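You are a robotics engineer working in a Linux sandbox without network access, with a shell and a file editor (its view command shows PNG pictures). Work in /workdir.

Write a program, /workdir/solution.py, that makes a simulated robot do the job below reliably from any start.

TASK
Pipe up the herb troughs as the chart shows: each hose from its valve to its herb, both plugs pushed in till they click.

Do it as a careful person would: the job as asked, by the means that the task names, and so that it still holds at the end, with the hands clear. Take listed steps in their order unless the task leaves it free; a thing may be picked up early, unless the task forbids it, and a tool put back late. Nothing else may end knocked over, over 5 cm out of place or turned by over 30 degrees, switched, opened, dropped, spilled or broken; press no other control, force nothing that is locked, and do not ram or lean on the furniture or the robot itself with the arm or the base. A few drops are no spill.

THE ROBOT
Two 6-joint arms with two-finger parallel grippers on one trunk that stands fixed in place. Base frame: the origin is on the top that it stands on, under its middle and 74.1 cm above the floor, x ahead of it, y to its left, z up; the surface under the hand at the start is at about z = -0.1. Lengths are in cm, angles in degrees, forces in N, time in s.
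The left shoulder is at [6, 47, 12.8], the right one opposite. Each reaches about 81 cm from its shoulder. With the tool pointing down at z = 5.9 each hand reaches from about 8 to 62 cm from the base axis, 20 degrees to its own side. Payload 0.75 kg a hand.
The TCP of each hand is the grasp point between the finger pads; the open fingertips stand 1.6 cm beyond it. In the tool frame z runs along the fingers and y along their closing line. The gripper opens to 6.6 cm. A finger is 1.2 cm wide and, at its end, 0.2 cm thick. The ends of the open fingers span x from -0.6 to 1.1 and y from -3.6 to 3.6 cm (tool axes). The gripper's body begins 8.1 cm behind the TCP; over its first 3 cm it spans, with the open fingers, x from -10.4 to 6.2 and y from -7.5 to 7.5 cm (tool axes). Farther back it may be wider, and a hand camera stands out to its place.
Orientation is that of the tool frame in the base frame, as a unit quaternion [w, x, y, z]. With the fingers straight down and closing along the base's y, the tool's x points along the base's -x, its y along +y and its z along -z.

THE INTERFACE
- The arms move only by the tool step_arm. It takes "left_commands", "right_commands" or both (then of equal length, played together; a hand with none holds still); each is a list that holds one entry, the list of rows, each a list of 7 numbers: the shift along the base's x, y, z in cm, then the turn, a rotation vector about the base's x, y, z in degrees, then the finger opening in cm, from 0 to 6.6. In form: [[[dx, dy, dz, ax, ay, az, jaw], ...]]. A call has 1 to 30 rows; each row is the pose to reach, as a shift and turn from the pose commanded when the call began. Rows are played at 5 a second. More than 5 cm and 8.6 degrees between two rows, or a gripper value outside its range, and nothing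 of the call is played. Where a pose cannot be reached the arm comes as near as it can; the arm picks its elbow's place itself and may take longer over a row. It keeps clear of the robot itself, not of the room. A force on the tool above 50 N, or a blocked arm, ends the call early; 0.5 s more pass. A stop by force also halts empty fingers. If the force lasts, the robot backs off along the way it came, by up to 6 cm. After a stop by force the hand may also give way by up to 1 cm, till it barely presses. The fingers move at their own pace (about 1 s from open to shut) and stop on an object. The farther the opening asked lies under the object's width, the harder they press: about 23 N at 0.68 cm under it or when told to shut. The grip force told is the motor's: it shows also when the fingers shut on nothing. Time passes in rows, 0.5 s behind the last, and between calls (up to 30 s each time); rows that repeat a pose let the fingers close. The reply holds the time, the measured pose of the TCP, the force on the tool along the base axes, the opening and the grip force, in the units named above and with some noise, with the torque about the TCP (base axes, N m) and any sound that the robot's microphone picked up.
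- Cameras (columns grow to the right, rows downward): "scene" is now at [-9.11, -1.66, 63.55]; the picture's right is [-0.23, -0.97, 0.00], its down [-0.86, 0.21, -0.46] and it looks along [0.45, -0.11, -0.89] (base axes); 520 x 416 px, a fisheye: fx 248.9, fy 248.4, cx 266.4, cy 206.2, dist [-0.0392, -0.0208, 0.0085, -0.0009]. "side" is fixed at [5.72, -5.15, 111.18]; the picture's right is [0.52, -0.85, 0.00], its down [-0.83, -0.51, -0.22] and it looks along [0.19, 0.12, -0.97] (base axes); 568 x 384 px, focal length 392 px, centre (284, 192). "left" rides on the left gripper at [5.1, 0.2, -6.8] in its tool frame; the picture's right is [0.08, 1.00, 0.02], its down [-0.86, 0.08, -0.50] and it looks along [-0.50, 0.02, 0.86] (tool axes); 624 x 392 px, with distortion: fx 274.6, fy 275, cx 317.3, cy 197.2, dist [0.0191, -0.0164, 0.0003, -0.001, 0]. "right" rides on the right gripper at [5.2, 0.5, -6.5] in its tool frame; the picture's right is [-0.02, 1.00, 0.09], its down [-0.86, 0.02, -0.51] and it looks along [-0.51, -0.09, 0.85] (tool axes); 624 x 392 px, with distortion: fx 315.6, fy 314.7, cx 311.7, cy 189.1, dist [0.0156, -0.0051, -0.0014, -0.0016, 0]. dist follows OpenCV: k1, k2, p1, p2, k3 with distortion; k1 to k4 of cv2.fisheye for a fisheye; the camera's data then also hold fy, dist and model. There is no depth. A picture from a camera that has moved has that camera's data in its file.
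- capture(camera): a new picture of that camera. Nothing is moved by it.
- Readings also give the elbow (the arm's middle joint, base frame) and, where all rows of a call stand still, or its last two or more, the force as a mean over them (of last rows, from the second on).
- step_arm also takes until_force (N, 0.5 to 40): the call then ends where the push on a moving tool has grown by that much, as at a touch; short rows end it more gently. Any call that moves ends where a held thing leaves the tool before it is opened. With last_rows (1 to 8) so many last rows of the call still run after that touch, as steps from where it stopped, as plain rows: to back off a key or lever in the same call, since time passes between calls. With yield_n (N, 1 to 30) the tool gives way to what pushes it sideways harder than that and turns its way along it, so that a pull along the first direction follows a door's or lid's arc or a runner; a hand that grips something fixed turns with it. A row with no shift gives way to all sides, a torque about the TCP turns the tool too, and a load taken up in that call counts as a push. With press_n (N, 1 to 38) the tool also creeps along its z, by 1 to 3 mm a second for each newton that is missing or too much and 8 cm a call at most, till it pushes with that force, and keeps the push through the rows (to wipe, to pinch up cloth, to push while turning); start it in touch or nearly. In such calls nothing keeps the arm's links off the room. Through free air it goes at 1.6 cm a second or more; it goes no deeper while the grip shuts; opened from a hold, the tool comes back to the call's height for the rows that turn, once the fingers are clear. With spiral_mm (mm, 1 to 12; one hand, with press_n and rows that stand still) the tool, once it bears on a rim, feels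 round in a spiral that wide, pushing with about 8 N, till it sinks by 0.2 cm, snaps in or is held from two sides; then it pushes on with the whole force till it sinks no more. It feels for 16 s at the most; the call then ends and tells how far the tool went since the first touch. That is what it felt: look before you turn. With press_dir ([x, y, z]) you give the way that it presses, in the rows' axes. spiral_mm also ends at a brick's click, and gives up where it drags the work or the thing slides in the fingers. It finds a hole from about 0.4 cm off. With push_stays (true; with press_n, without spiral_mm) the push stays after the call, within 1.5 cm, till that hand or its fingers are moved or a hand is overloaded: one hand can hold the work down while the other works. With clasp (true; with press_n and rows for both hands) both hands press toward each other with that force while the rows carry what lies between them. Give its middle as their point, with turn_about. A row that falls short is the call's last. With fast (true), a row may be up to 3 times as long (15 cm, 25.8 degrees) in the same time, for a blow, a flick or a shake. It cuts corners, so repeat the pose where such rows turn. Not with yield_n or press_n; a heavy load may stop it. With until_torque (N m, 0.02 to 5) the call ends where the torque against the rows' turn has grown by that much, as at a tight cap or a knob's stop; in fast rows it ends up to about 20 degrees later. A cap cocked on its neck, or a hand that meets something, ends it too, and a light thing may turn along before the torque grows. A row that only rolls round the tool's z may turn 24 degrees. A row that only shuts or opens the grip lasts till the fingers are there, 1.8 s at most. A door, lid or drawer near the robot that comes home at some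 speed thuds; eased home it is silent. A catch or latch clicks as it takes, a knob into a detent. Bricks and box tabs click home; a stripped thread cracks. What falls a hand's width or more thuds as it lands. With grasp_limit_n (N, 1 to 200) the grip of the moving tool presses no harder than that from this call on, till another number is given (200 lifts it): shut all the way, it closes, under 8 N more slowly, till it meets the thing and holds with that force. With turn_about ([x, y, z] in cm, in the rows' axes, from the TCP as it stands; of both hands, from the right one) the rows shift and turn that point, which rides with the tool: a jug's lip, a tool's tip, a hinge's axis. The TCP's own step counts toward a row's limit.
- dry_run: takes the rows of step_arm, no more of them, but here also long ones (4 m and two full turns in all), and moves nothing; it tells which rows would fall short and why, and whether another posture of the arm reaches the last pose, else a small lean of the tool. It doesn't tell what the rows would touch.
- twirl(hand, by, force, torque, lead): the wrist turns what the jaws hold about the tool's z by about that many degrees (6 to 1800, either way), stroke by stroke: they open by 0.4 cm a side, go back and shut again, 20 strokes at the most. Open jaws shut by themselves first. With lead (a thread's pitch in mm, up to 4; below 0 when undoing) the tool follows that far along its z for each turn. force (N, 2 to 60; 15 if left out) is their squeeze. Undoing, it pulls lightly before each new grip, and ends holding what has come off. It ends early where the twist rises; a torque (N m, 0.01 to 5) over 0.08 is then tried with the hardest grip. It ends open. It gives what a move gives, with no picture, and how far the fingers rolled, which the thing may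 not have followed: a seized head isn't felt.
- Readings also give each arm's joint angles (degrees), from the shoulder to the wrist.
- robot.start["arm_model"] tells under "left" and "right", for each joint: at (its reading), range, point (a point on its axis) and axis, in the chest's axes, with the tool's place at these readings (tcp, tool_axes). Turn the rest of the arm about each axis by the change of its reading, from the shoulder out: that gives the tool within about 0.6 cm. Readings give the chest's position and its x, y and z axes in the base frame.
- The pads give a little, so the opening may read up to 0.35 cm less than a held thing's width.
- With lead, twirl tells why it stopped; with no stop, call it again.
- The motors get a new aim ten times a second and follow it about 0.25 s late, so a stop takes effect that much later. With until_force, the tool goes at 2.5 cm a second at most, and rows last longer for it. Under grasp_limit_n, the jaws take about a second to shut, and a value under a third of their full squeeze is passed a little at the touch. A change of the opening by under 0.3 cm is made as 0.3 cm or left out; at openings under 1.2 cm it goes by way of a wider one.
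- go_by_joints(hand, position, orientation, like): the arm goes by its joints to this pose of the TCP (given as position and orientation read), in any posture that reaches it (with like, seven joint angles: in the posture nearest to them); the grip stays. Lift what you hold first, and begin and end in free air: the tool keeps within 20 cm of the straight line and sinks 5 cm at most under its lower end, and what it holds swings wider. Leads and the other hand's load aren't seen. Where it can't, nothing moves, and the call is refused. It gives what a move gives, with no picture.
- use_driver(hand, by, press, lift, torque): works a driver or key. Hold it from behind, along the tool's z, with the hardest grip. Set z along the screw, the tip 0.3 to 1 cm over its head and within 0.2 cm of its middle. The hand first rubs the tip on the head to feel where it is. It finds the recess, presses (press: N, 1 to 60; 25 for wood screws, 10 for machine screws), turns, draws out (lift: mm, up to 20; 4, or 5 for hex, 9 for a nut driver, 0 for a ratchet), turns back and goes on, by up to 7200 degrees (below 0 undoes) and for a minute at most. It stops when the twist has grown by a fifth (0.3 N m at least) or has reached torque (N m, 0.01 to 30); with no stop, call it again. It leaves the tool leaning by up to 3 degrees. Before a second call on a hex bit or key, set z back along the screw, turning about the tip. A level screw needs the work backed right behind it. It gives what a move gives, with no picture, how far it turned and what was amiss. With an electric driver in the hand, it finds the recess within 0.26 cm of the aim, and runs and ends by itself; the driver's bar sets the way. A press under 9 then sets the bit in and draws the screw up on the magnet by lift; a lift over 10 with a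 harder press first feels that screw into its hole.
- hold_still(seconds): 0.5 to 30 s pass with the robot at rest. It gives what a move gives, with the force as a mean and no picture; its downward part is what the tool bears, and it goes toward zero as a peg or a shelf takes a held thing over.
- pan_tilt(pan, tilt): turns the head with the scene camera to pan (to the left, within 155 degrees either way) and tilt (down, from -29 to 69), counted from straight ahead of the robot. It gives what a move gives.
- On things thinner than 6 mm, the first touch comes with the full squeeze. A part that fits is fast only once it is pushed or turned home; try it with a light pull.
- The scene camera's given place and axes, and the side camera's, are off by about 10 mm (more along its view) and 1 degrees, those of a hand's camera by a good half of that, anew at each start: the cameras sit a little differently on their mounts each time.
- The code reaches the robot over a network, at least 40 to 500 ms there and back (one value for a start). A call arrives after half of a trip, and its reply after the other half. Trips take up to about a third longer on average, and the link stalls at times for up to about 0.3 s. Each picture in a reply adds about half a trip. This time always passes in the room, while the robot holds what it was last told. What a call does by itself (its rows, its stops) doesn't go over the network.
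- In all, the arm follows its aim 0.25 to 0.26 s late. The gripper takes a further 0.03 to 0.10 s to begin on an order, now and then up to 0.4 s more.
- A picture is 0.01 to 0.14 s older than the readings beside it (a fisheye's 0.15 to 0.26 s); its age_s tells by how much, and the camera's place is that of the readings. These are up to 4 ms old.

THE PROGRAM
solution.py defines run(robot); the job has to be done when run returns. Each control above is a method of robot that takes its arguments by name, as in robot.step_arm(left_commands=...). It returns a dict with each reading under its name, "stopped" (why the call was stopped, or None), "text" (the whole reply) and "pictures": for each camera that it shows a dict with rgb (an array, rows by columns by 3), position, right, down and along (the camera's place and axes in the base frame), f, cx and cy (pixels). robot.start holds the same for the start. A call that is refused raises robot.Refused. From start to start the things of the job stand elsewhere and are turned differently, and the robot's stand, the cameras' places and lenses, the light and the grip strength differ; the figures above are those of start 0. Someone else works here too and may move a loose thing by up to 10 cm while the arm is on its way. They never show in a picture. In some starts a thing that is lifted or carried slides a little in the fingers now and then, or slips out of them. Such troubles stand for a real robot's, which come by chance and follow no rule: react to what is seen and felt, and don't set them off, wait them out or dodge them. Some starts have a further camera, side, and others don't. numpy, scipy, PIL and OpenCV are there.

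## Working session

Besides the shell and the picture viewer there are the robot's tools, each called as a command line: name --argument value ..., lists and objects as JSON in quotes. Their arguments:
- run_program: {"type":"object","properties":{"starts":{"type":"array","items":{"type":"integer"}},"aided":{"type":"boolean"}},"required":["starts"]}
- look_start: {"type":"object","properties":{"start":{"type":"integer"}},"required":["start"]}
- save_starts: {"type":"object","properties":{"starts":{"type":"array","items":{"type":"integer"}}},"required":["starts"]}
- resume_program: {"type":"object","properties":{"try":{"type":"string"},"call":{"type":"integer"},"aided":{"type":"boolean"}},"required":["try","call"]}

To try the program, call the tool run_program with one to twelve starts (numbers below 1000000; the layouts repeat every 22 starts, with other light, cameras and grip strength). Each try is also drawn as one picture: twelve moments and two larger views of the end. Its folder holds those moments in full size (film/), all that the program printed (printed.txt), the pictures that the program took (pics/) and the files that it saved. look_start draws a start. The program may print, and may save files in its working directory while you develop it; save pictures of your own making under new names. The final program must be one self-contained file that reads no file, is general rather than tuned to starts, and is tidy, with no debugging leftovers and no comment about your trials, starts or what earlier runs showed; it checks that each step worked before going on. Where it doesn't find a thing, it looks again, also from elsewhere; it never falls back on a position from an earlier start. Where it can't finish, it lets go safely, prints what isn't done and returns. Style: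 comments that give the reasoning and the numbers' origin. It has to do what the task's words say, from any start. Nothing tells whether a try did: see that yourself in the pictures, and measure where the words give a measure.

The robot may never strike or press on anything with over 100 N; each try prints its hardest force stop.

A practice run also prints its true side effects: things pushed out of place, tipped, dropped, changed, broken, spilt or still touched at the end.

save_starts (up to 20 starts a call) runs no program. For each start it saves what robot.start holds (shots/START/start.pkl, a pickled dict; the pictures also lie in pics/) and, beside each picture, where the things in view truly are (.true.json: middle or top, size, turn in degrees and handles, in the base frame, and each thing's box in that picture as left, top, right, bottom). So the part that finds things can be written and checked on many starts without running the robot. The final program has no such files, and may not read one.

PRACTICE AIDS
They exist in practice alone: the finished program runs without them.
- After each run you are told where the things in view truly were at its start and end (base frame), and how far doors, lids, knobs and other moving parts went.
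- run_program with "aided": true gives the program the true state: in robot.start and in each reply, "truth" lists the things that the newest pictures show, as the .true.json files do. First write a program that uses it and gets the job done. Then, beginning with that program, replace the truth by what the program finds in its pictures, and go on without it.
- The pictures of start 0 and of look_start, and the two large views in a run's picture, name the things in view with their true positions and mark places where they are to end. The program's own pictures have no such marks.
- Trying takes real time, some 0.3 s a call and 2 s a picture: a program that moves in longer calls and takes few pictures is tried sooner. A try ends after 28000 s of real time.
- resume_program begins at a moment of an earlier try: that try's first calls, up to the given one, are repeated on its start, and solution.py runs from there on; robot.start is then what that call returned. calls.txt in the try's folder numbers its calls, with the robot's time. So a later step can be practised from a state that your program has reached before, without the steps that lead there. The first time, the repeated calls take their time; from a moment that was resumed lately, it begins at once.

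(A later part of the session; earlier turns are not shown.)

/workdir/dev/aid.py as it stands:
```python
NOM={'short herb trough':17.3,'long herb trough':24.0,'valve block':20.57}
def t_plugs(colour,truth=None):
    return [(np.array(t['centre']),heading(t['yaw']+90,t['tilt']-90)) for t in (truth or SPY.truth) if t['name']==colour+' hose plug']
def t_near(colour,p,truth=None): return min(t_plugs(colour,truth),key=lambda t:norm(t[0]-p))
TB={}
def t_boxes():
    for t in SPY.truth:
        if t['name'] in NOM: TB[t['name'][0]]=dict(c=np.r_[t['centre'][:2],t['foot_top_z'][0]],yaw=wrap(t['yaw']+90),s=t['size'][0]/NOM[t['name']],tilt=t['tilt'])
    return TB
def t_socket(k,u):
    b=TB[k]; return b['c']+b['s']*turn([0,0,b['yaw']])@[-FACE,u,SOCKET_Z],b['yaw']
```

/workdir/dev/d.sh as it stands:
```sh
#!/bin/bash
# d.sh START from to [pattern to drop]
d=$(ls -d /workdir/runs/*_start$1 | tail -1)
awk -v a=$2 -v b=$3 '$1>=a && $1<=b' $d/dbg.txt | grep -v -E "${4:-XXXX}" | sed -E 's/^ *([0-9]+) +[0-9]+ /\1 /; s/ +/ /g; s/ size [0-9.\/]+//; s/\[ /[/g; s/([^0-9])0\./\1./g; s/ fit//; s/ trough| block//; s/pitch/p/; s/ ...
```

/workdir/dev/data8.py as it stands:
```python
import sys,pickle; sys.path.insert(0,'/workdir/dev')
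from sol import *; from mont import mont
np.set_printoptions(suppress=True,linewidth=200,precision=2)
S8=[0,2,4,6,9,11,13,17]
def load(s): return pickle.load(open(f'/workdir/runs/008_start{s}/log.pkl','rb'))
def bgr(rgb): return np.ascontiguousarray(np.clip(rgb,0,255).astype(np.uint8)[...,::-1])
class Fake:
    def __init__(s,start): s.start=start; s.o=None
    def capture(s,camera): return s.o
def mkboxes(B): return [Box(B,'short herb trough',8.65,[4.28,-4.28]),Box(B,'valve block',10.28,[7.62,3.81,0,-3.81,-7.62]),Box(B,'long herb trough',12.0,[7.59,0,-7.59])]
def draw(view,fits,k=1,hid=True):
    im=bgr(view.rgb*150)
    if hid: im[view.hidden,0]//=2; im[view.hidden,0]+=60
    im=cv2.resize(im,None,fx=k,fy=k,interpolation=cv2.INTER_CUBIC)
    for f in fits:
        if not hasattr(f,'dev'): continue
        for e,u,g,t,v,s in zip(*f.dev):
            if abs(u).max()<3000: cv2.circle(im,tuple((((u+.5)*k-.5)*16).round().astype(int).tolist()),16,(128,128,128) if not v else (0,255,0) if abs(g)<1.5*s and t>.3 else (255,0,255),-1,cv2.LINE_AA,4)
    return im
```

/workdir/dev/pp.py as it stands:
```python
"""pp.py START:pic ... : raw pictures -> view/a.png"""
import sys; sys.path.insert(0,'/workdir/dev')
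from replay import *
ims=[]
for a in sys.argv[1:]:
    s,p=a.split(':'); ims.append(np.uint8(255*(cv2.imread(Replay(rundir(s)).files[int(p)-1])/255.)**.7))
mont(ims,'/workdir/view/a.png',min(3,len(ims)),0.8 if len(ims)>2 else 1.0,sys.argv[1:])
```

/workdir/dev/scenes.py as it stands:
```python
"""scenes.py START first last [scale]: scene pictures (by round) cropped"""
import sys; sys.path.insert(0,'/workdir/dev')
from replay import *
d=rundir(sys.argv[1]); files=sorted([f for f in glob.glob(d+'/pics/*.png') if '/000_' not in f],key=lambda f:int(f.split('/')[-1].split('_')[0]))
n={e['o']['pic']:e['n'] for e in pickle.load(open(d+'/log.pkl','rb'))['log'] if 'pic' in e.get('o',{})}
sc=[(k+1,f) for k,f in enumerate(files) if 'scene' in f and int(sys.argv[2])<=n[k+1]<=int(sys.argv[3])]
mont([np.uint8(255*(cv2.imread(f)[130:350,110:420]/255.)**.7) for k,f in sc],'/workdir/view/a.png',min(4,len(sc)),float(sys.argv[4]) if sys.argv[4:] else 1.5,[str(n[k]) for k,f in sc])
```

```bash
cd /workdir; dev/d.sh 153 0 1280 | grep -E "FETCH|PICK|LAY|CANDS|PULL|WAY|work_in ->|heard thud|CHECK|PRINT|TUG" | grep -v "CHECK draw" | cut -c1-160; python3 dev/scenes.py 153 40 800 1.5
```

```text
48 CANDS p18 yv(46,4,-10) wv(33,-5,40) wl(42,-14,20) ov(34,-23,0) ol(32,-36,0) yl(41,-5,-10) bv(36,-0,10) bs(28,13,30) rv(38,20,20) rs(31,30,30)
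48 FETCH the yellow plug at the valve [46.12 3.64 -.53]
50 WAY yellow p19 [. . . .]
50 PICK left yellow [46.32 3.78 .89 -11.78 1.17] .00 0 35
107 work_in -> True
113 CANDS p46 wv(34,-7,30) wl(42,-14,20) ov(34,-23,0) rv(38,20,20) ol(32,-35,0) yl(42,-7,-10) bv(36,-0,10) rs(32,30,30) bs(28,13,30)
113 FETCH the yellow plug at the long [42.27 -7.17 -.46]
115 WAY yellow p47 [. . . .]
115 PICK right yellow [42.41 -7.49 .82 -12.78 1.61] .00 0 35
173 work_in -> True
179 CANDS p69 wv(35,-8,30) ov(34,-23,0) rv(38,20,20) ol(32,-35,0) wl(42,-13,20) bv(36,-6,0) rs(32,30,30) bs(28,13,40)
179 FETCH the orange plug at the valve [33.95 -22.72 -.41]
181 WAY orange p70 [. . . .]
181 PICK right orange [34.14 -22.77 .81 1.65 1.01] .00 0 35
234 work_in -> True
240 CANDS p90 ol(33,-36,-100) wv(35,-8,30) rv(38,21,20) wl(41,-13,-180) bv(36,-6,0) rs(32,31,30) bs(28,13,40)
240 FETCH the orange plug at the long [33.49 -36.02 -.39]
242 WAY orange p91 [. . . .]
242 PICK right orange [33.66 -36.02 .89 -95.77 -3.07] .00 0 28
309 work_in -> True
315 CANDS p116 wv(35,-8,30) rv(38,21,20) wl(42,-13,20) bv(36,-6,0) rs(31,30,30) bs(28,13,40)
315 FETCH the white plug at the valve [35.09 -8.09 -.34]
317 WAY white p117 [.53 2. 5.25 1. ]
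321 PULL p118 the white plug at the valve ('right', array([30.39, -10.5 , .31]), array([24.6 , -12.07, .31]))
337 CANDS p119 wv(30,-8,40) rv(38,21,20) wl(40,-14,30) bv(36,-7,-10) rs(32,31,30) bs(28,13,40)
337 FETCH the white plug at the valve [29.85 -8.31 -.34]
339 WAY white p120 [.03 . 2.5 . ]
339 PICK right white [29.67 -8.33 .83 41.08 -.09] .00 0 35
416 work_in -> True
422 CANDS p146 wl(54,-15,10) rv(38,21,20) bv(36,-7,0) rs(32,31,30) bs(28,13,40)
422 FETCH the white plug at the long [53.65 -14.77 -.32]
424 WAY white p147 [.35 . . 1. ]
428 PULL p148 the white plug at the long None
428 PRINT the white plug at the long: the plug cannot be taken as it lies
431 CANDS p149 rv(38,21,20) bv(36,-7,0) wl(54,-15,20) rs(32,31,30) bs(28,13,40)
431 FETCH the white plug at the long [53.66 -14.77 -.32]
433 WAY white p150 [.63 . 3.25 1. ]
437 PULL p151 the white plug at the long None
437 PRINT the white plug at the long: the plug cannot be taken as it lies
440 CANDS p152 rv(38,21,20) bv(36,-7,0) rs(31,30,30) wl(54,-15,20) bs(28,13,40)
440 FETCH the white plug at the long [53.67 -14.77 -.33]
442 WAY white p153 [.71 . 3.25 1. ]
446 PULL p154 the white plug at the long None
446 PRINT the white plug at the long: the plug cannot be taken as it lies
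449 CANDS p155 rv(38,21,20) bv(36,-7,0) rs(32,31,30) bs(28,13,40) wl(54,-15,10)
449 FETCH the red plug at the valve [37.64 20.57 -.34]
451 WAY red p156 [. . . .]
451 PICK left red [37.61 20.83 .69 24.5 .8 ] .00 0 35
508 work_in -> True
514 CANDS p180 rs(34,23,70) bv(36,-7,0) bs(30,11,30) wl(54,-15,10)
514 FETCH the red plug at the short [33.57 23.21 -.3 ]
516 WAY red p181 [. . . .]
516 PICK left red [33.77 23.04 .69 70.83 -.38] .00 0 28
565 work_in -> True
571 CANDS p199 bv(36,-7,0) bs(30,11,30) wl(54,-15,20)
571 FETCH the blue plug at the valve [36.26 -6.95 -.3 ]
573 WAY blue p200 [.07 . . 1. ]
573 PICK right blue [36.31 -7.21 .76 -5.54 .23] .00 0 35
624 work_in -> True
630 CANDS p219 bs(30,11,100) wl(54,-15,20)
630 FETCH the blue plug at the short [30.18 11.11 -.3 ]
632 WAY blue p220 [. . . .]
632 PICK left blue [30.84 11.02 .76 93.75 -3.5 ] .00 0 22
664 TUG [48.79 33.53 7.68] short 2.12
664 PRINT the blue plug at the short: the plug's hose is caught
664 LAY DOWN
681 CANDS p228 bs(44,15,-30) wl(54,-15,10)
681 FETCH the blue plug at the short [43.59 15.32 -.28]
683 WAY blue p229 [. . . .]
683 PICK left blue [43.92 15.58 .62 -33.45 -2.28] .00 0 28
754 work_in -> True
760 CANDS p258 wl(54,-15,20)
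760 FETCH the white plug at the long [53.73 -14.81 -.27]
762 WAY white p259 [.41 . 3.25 1. ]
766 PULL p260 the white plug at the long None
766 PRINT the white plug at the long: the plug cannot be taken as it lies
769 CANDS p261 wl(54,-15,10)
769 FETCH the white plug at the long [53.73 -14.81 -.27]
771 WAY white p262 [.08 . . 1. ]
775 PULL p263 the white plug at the long None
775 PRINT the white plug at the long: the plug cannot be taken as it lies
778 CANDS p264 wl(54,-15,10)
778 FETCH the white plug at the long [53.73 -14.81 -.28]
780 WAY white p265 [.59 . 3.25 1. ]
784 PULL p266 the white plug at the long None
784 PRINT the white plug at the long: the plug cannot be taken as it lies
810 PRINT Not done: the white plug at the long
```

View /workdir/view/a.png

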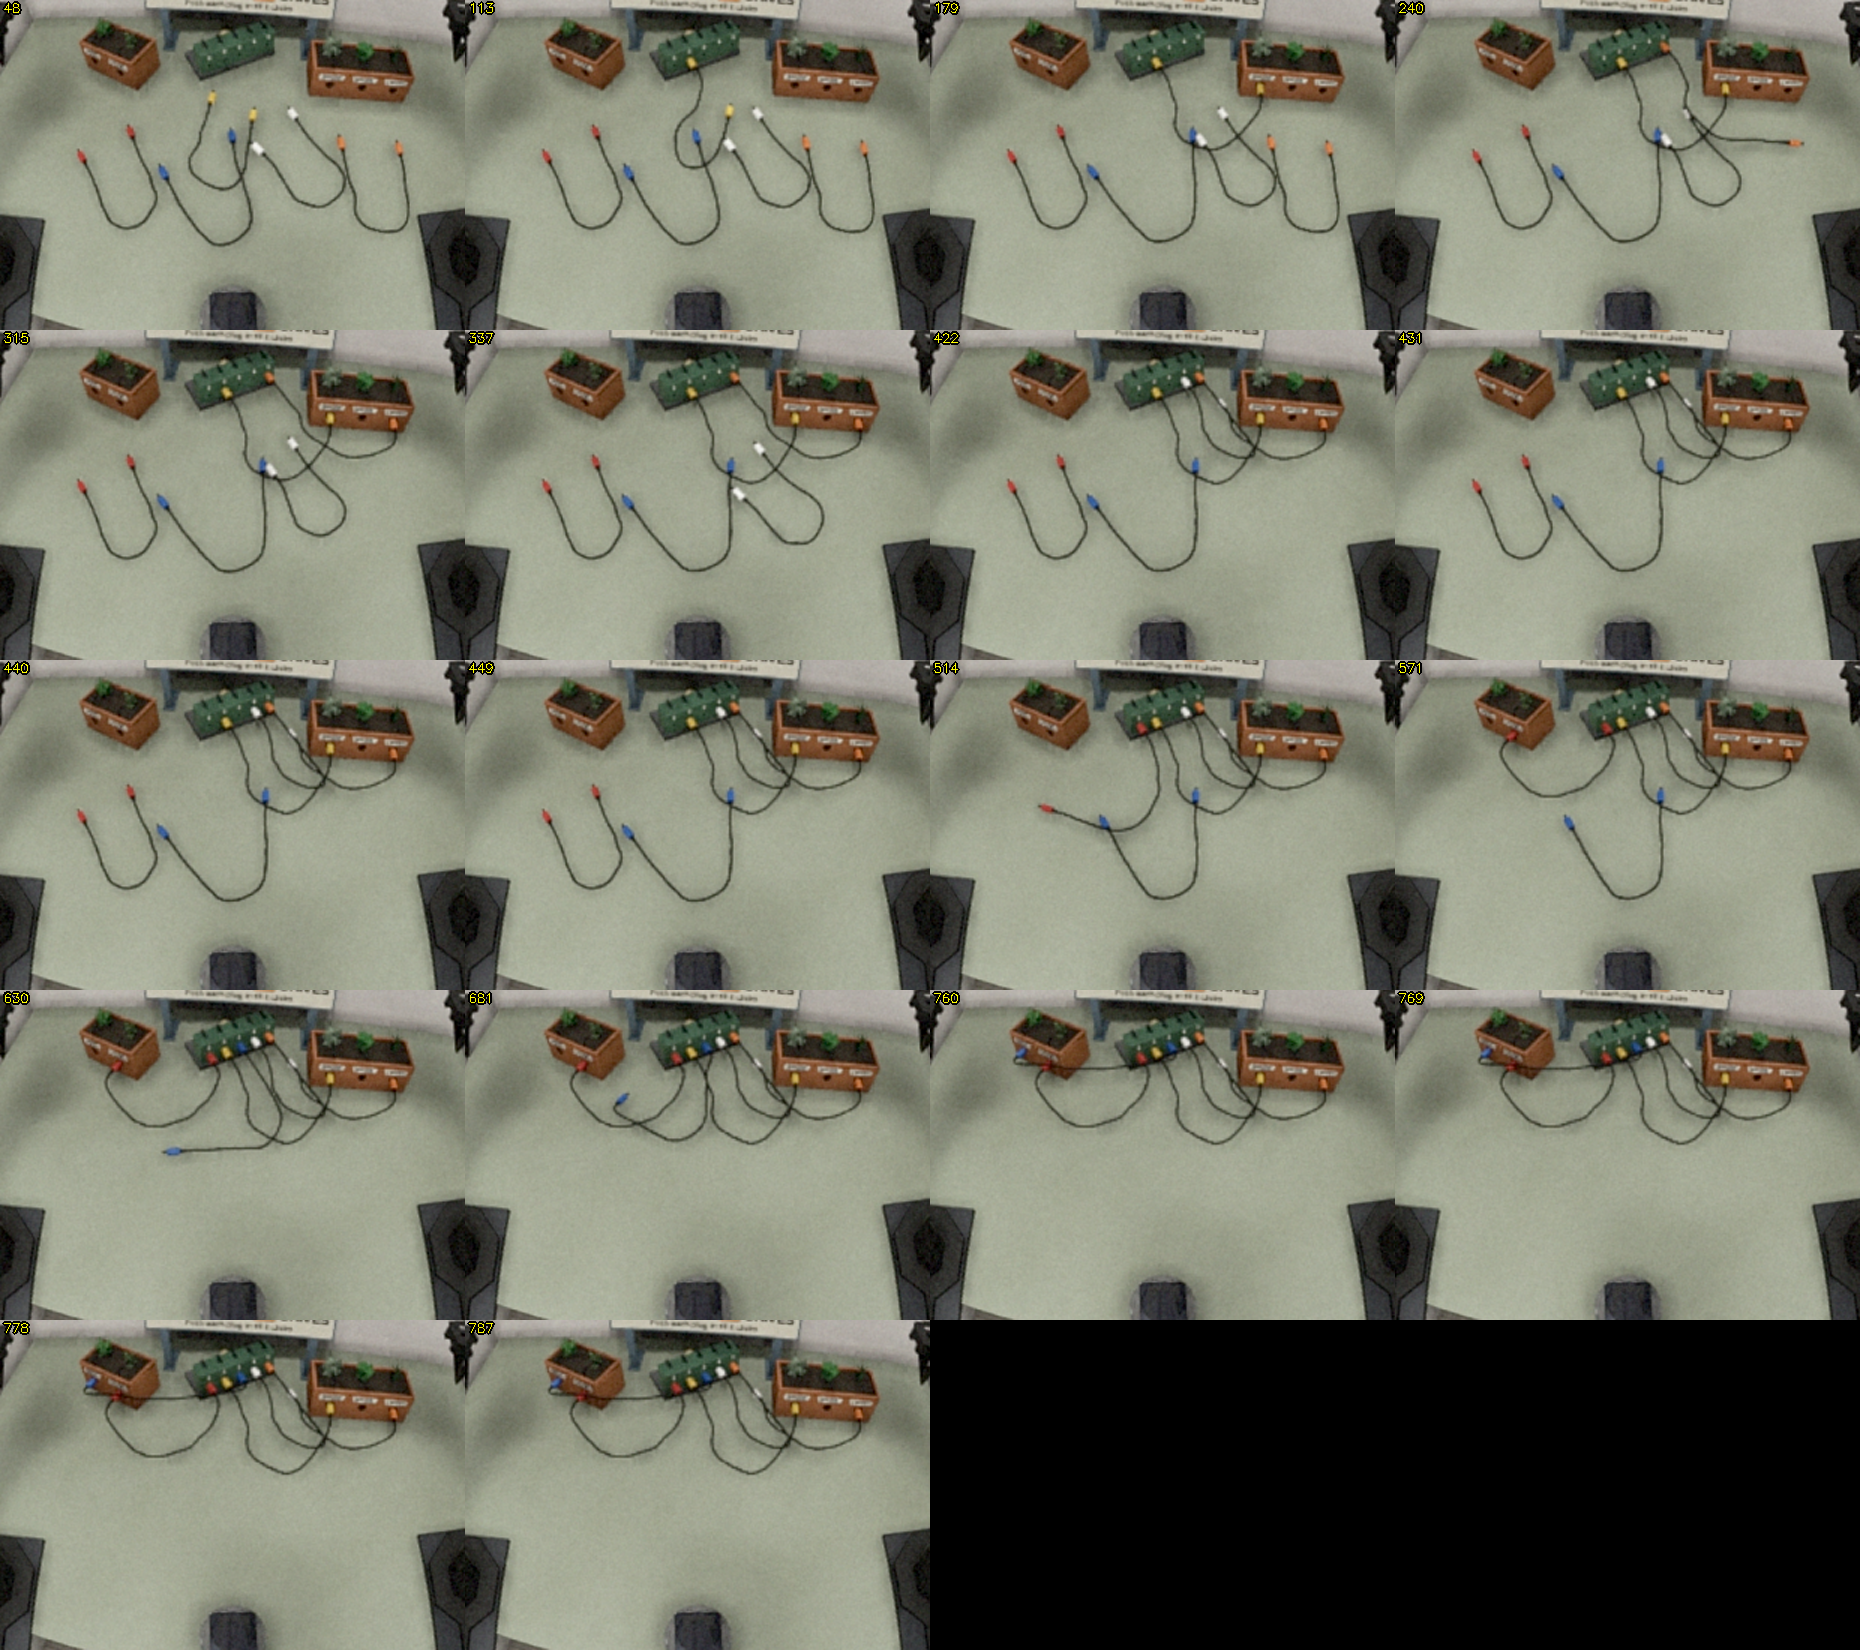

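```bash
cd /workdir; cat dev/thawb.py; cat dev/state.py | head -40; python3 dev/pp.py 153:148 153:260
```

```text
"""load(blobfile) -> (module, job) offline with dev/sol.py"""
import sys,os; sys.path.insert(0,'/workdir/dev')
from replay import *
from data8 import Fake
np.set_printoptions(suppress=True,linewidth=200,precision=1)
def load(blob):
    m=module(os.environ.get('SOL','/workdir/dev/sol.py')); m.TB={}; exec(open('/workdir/dev/'+blob).read(),m.__dict__)
    return m,m.restore(Fake(None))
"""state.py RUNDIR CALL: freezes the Job's state after that call into dev/blob.py (use restore(robot) in a resumed test)"""
import sys,base64,zlib,copy; sys.path.insert(0,'/workdir/dev')
from replay import *
d=rundir(sys.argv[1]); n=int(sys.argv[2]); m=module(d+'/solution.py'); J=[]
init=m.Job.__init__
def i2(s,r): J.append(s); init(s,r)
m.Job.__init__=i2
S={}
def freeze():
    j=J[0]; pick=lambda o,ks:{k:copy.deepcopy(getattr(o,k)) for k in ks.split() if hasattr(o,k)}
    st={k:v for k,v in R.start.items() if k not in('text',)}; st['pictures']={c:{a:b for a,b in p.items() if a!='rgb'} for c,p in st['pictures'].items()}
    S.update(start=st,x=j.belief.x.copy(),cov=j.belief.cov.copy(),arms=[(pick(a,'way q_read aim jaw opening table_colour bias'),pick(a.friction,'state cov')) for a in j.arms],
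      boxes=[pick(b,'filled labels marks home aside') for b in j.boxes],ends=[(e.colour,j.boxes.index(e.box),e.y,pick(e,'clicked pulled setbacks misses')) for e in j.ends],
      plug=(j.plug.colour,j.plug.arm and j.plug.arm.name),TB=m.TB,truth=m.SPY.truth)
class R2(Replay):
    def __getattr__(s,k):
        f=Replay.__getattr__(s,k)
        def g(**kw):
            if s.k>=n: freeze(); raise Done()
            return f(**kw)
        return g
R=R2(d)
try: m.run(R)
except Done: pass
open('/workdir/dev/blob.py','w').write('BLOB='+repr(base64.b64encode(zlib.compress(pickle.dumps(S))))+'''
def restore(robot):
    import base64,zlib,pickle
    S=pickle.loads(zlib.decompress(base64.b64decode(BLOB))); robot.start=S['start']; j=Job(robot); robot.truth=S['truth']; TB.update(S['TB'])
    n=len(S['x']); j.belief.x[:n]=S['x']; j.belief.cov[:n,:n]=S['cov']
    for a,(u,v) in zip(j.arms,S['arms']): a.__dict__.update(u); a.friction.__dict__.update(v)
    for b,u in zip(j.boxes,S['boxes']): b.__dict__.update(u)
    for c,k,y,u in S['ends']: j.ends.append(End(c,j.boxes[k],y)); j.ends[-1].__dict__.update(u)
    j.plug.colour=S['plug'][0]; j.plug.arm=S['plug'][1] and j.arms[S['plug'][1]=='right']
    return j
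def the_end(j,s): return [e for e in j.ends if e.colour[0]+e.box.name[0]==s][0]
''')
print('ok',S['plug'])
```

View /workdir/view/a.png

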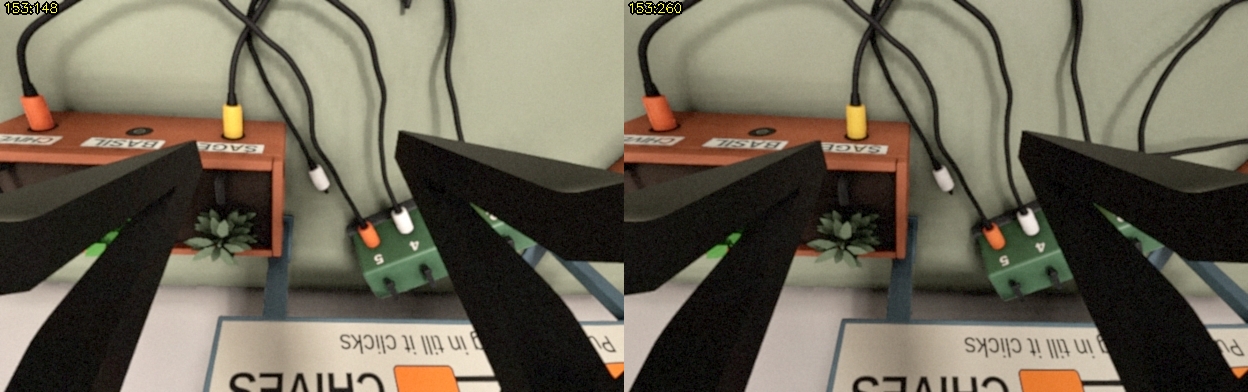

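```bash
cd /workdir; ls; wc -l parts/*.py; cat dev/build.sh; cat dev/b.sh
```

```text
__pycache__
dev
dump
dump2
old
parts
pics
runs
shots
solution.py
start0
view
   115 parts/10_base.py
   265 parts/20_arm.py
   364 parts/30_view.py
   361 parts/40_things.py
   164 parts/50_plan.py
  1009 parts/60_job.py
  2278 total
#!/bin/bash
cd /workdir; cat parts/*.py > dev/sol.py
if [ -n "$1" ]; then cat dev/sol.py $* dev/devlog.py > solution.py; else cp dev/sol.py solution.py; fi
python3 -m py_compile solution.py
#!/bin/bash
/workdir/dev/build.sh dev/aid.py dev/t_job.py
```

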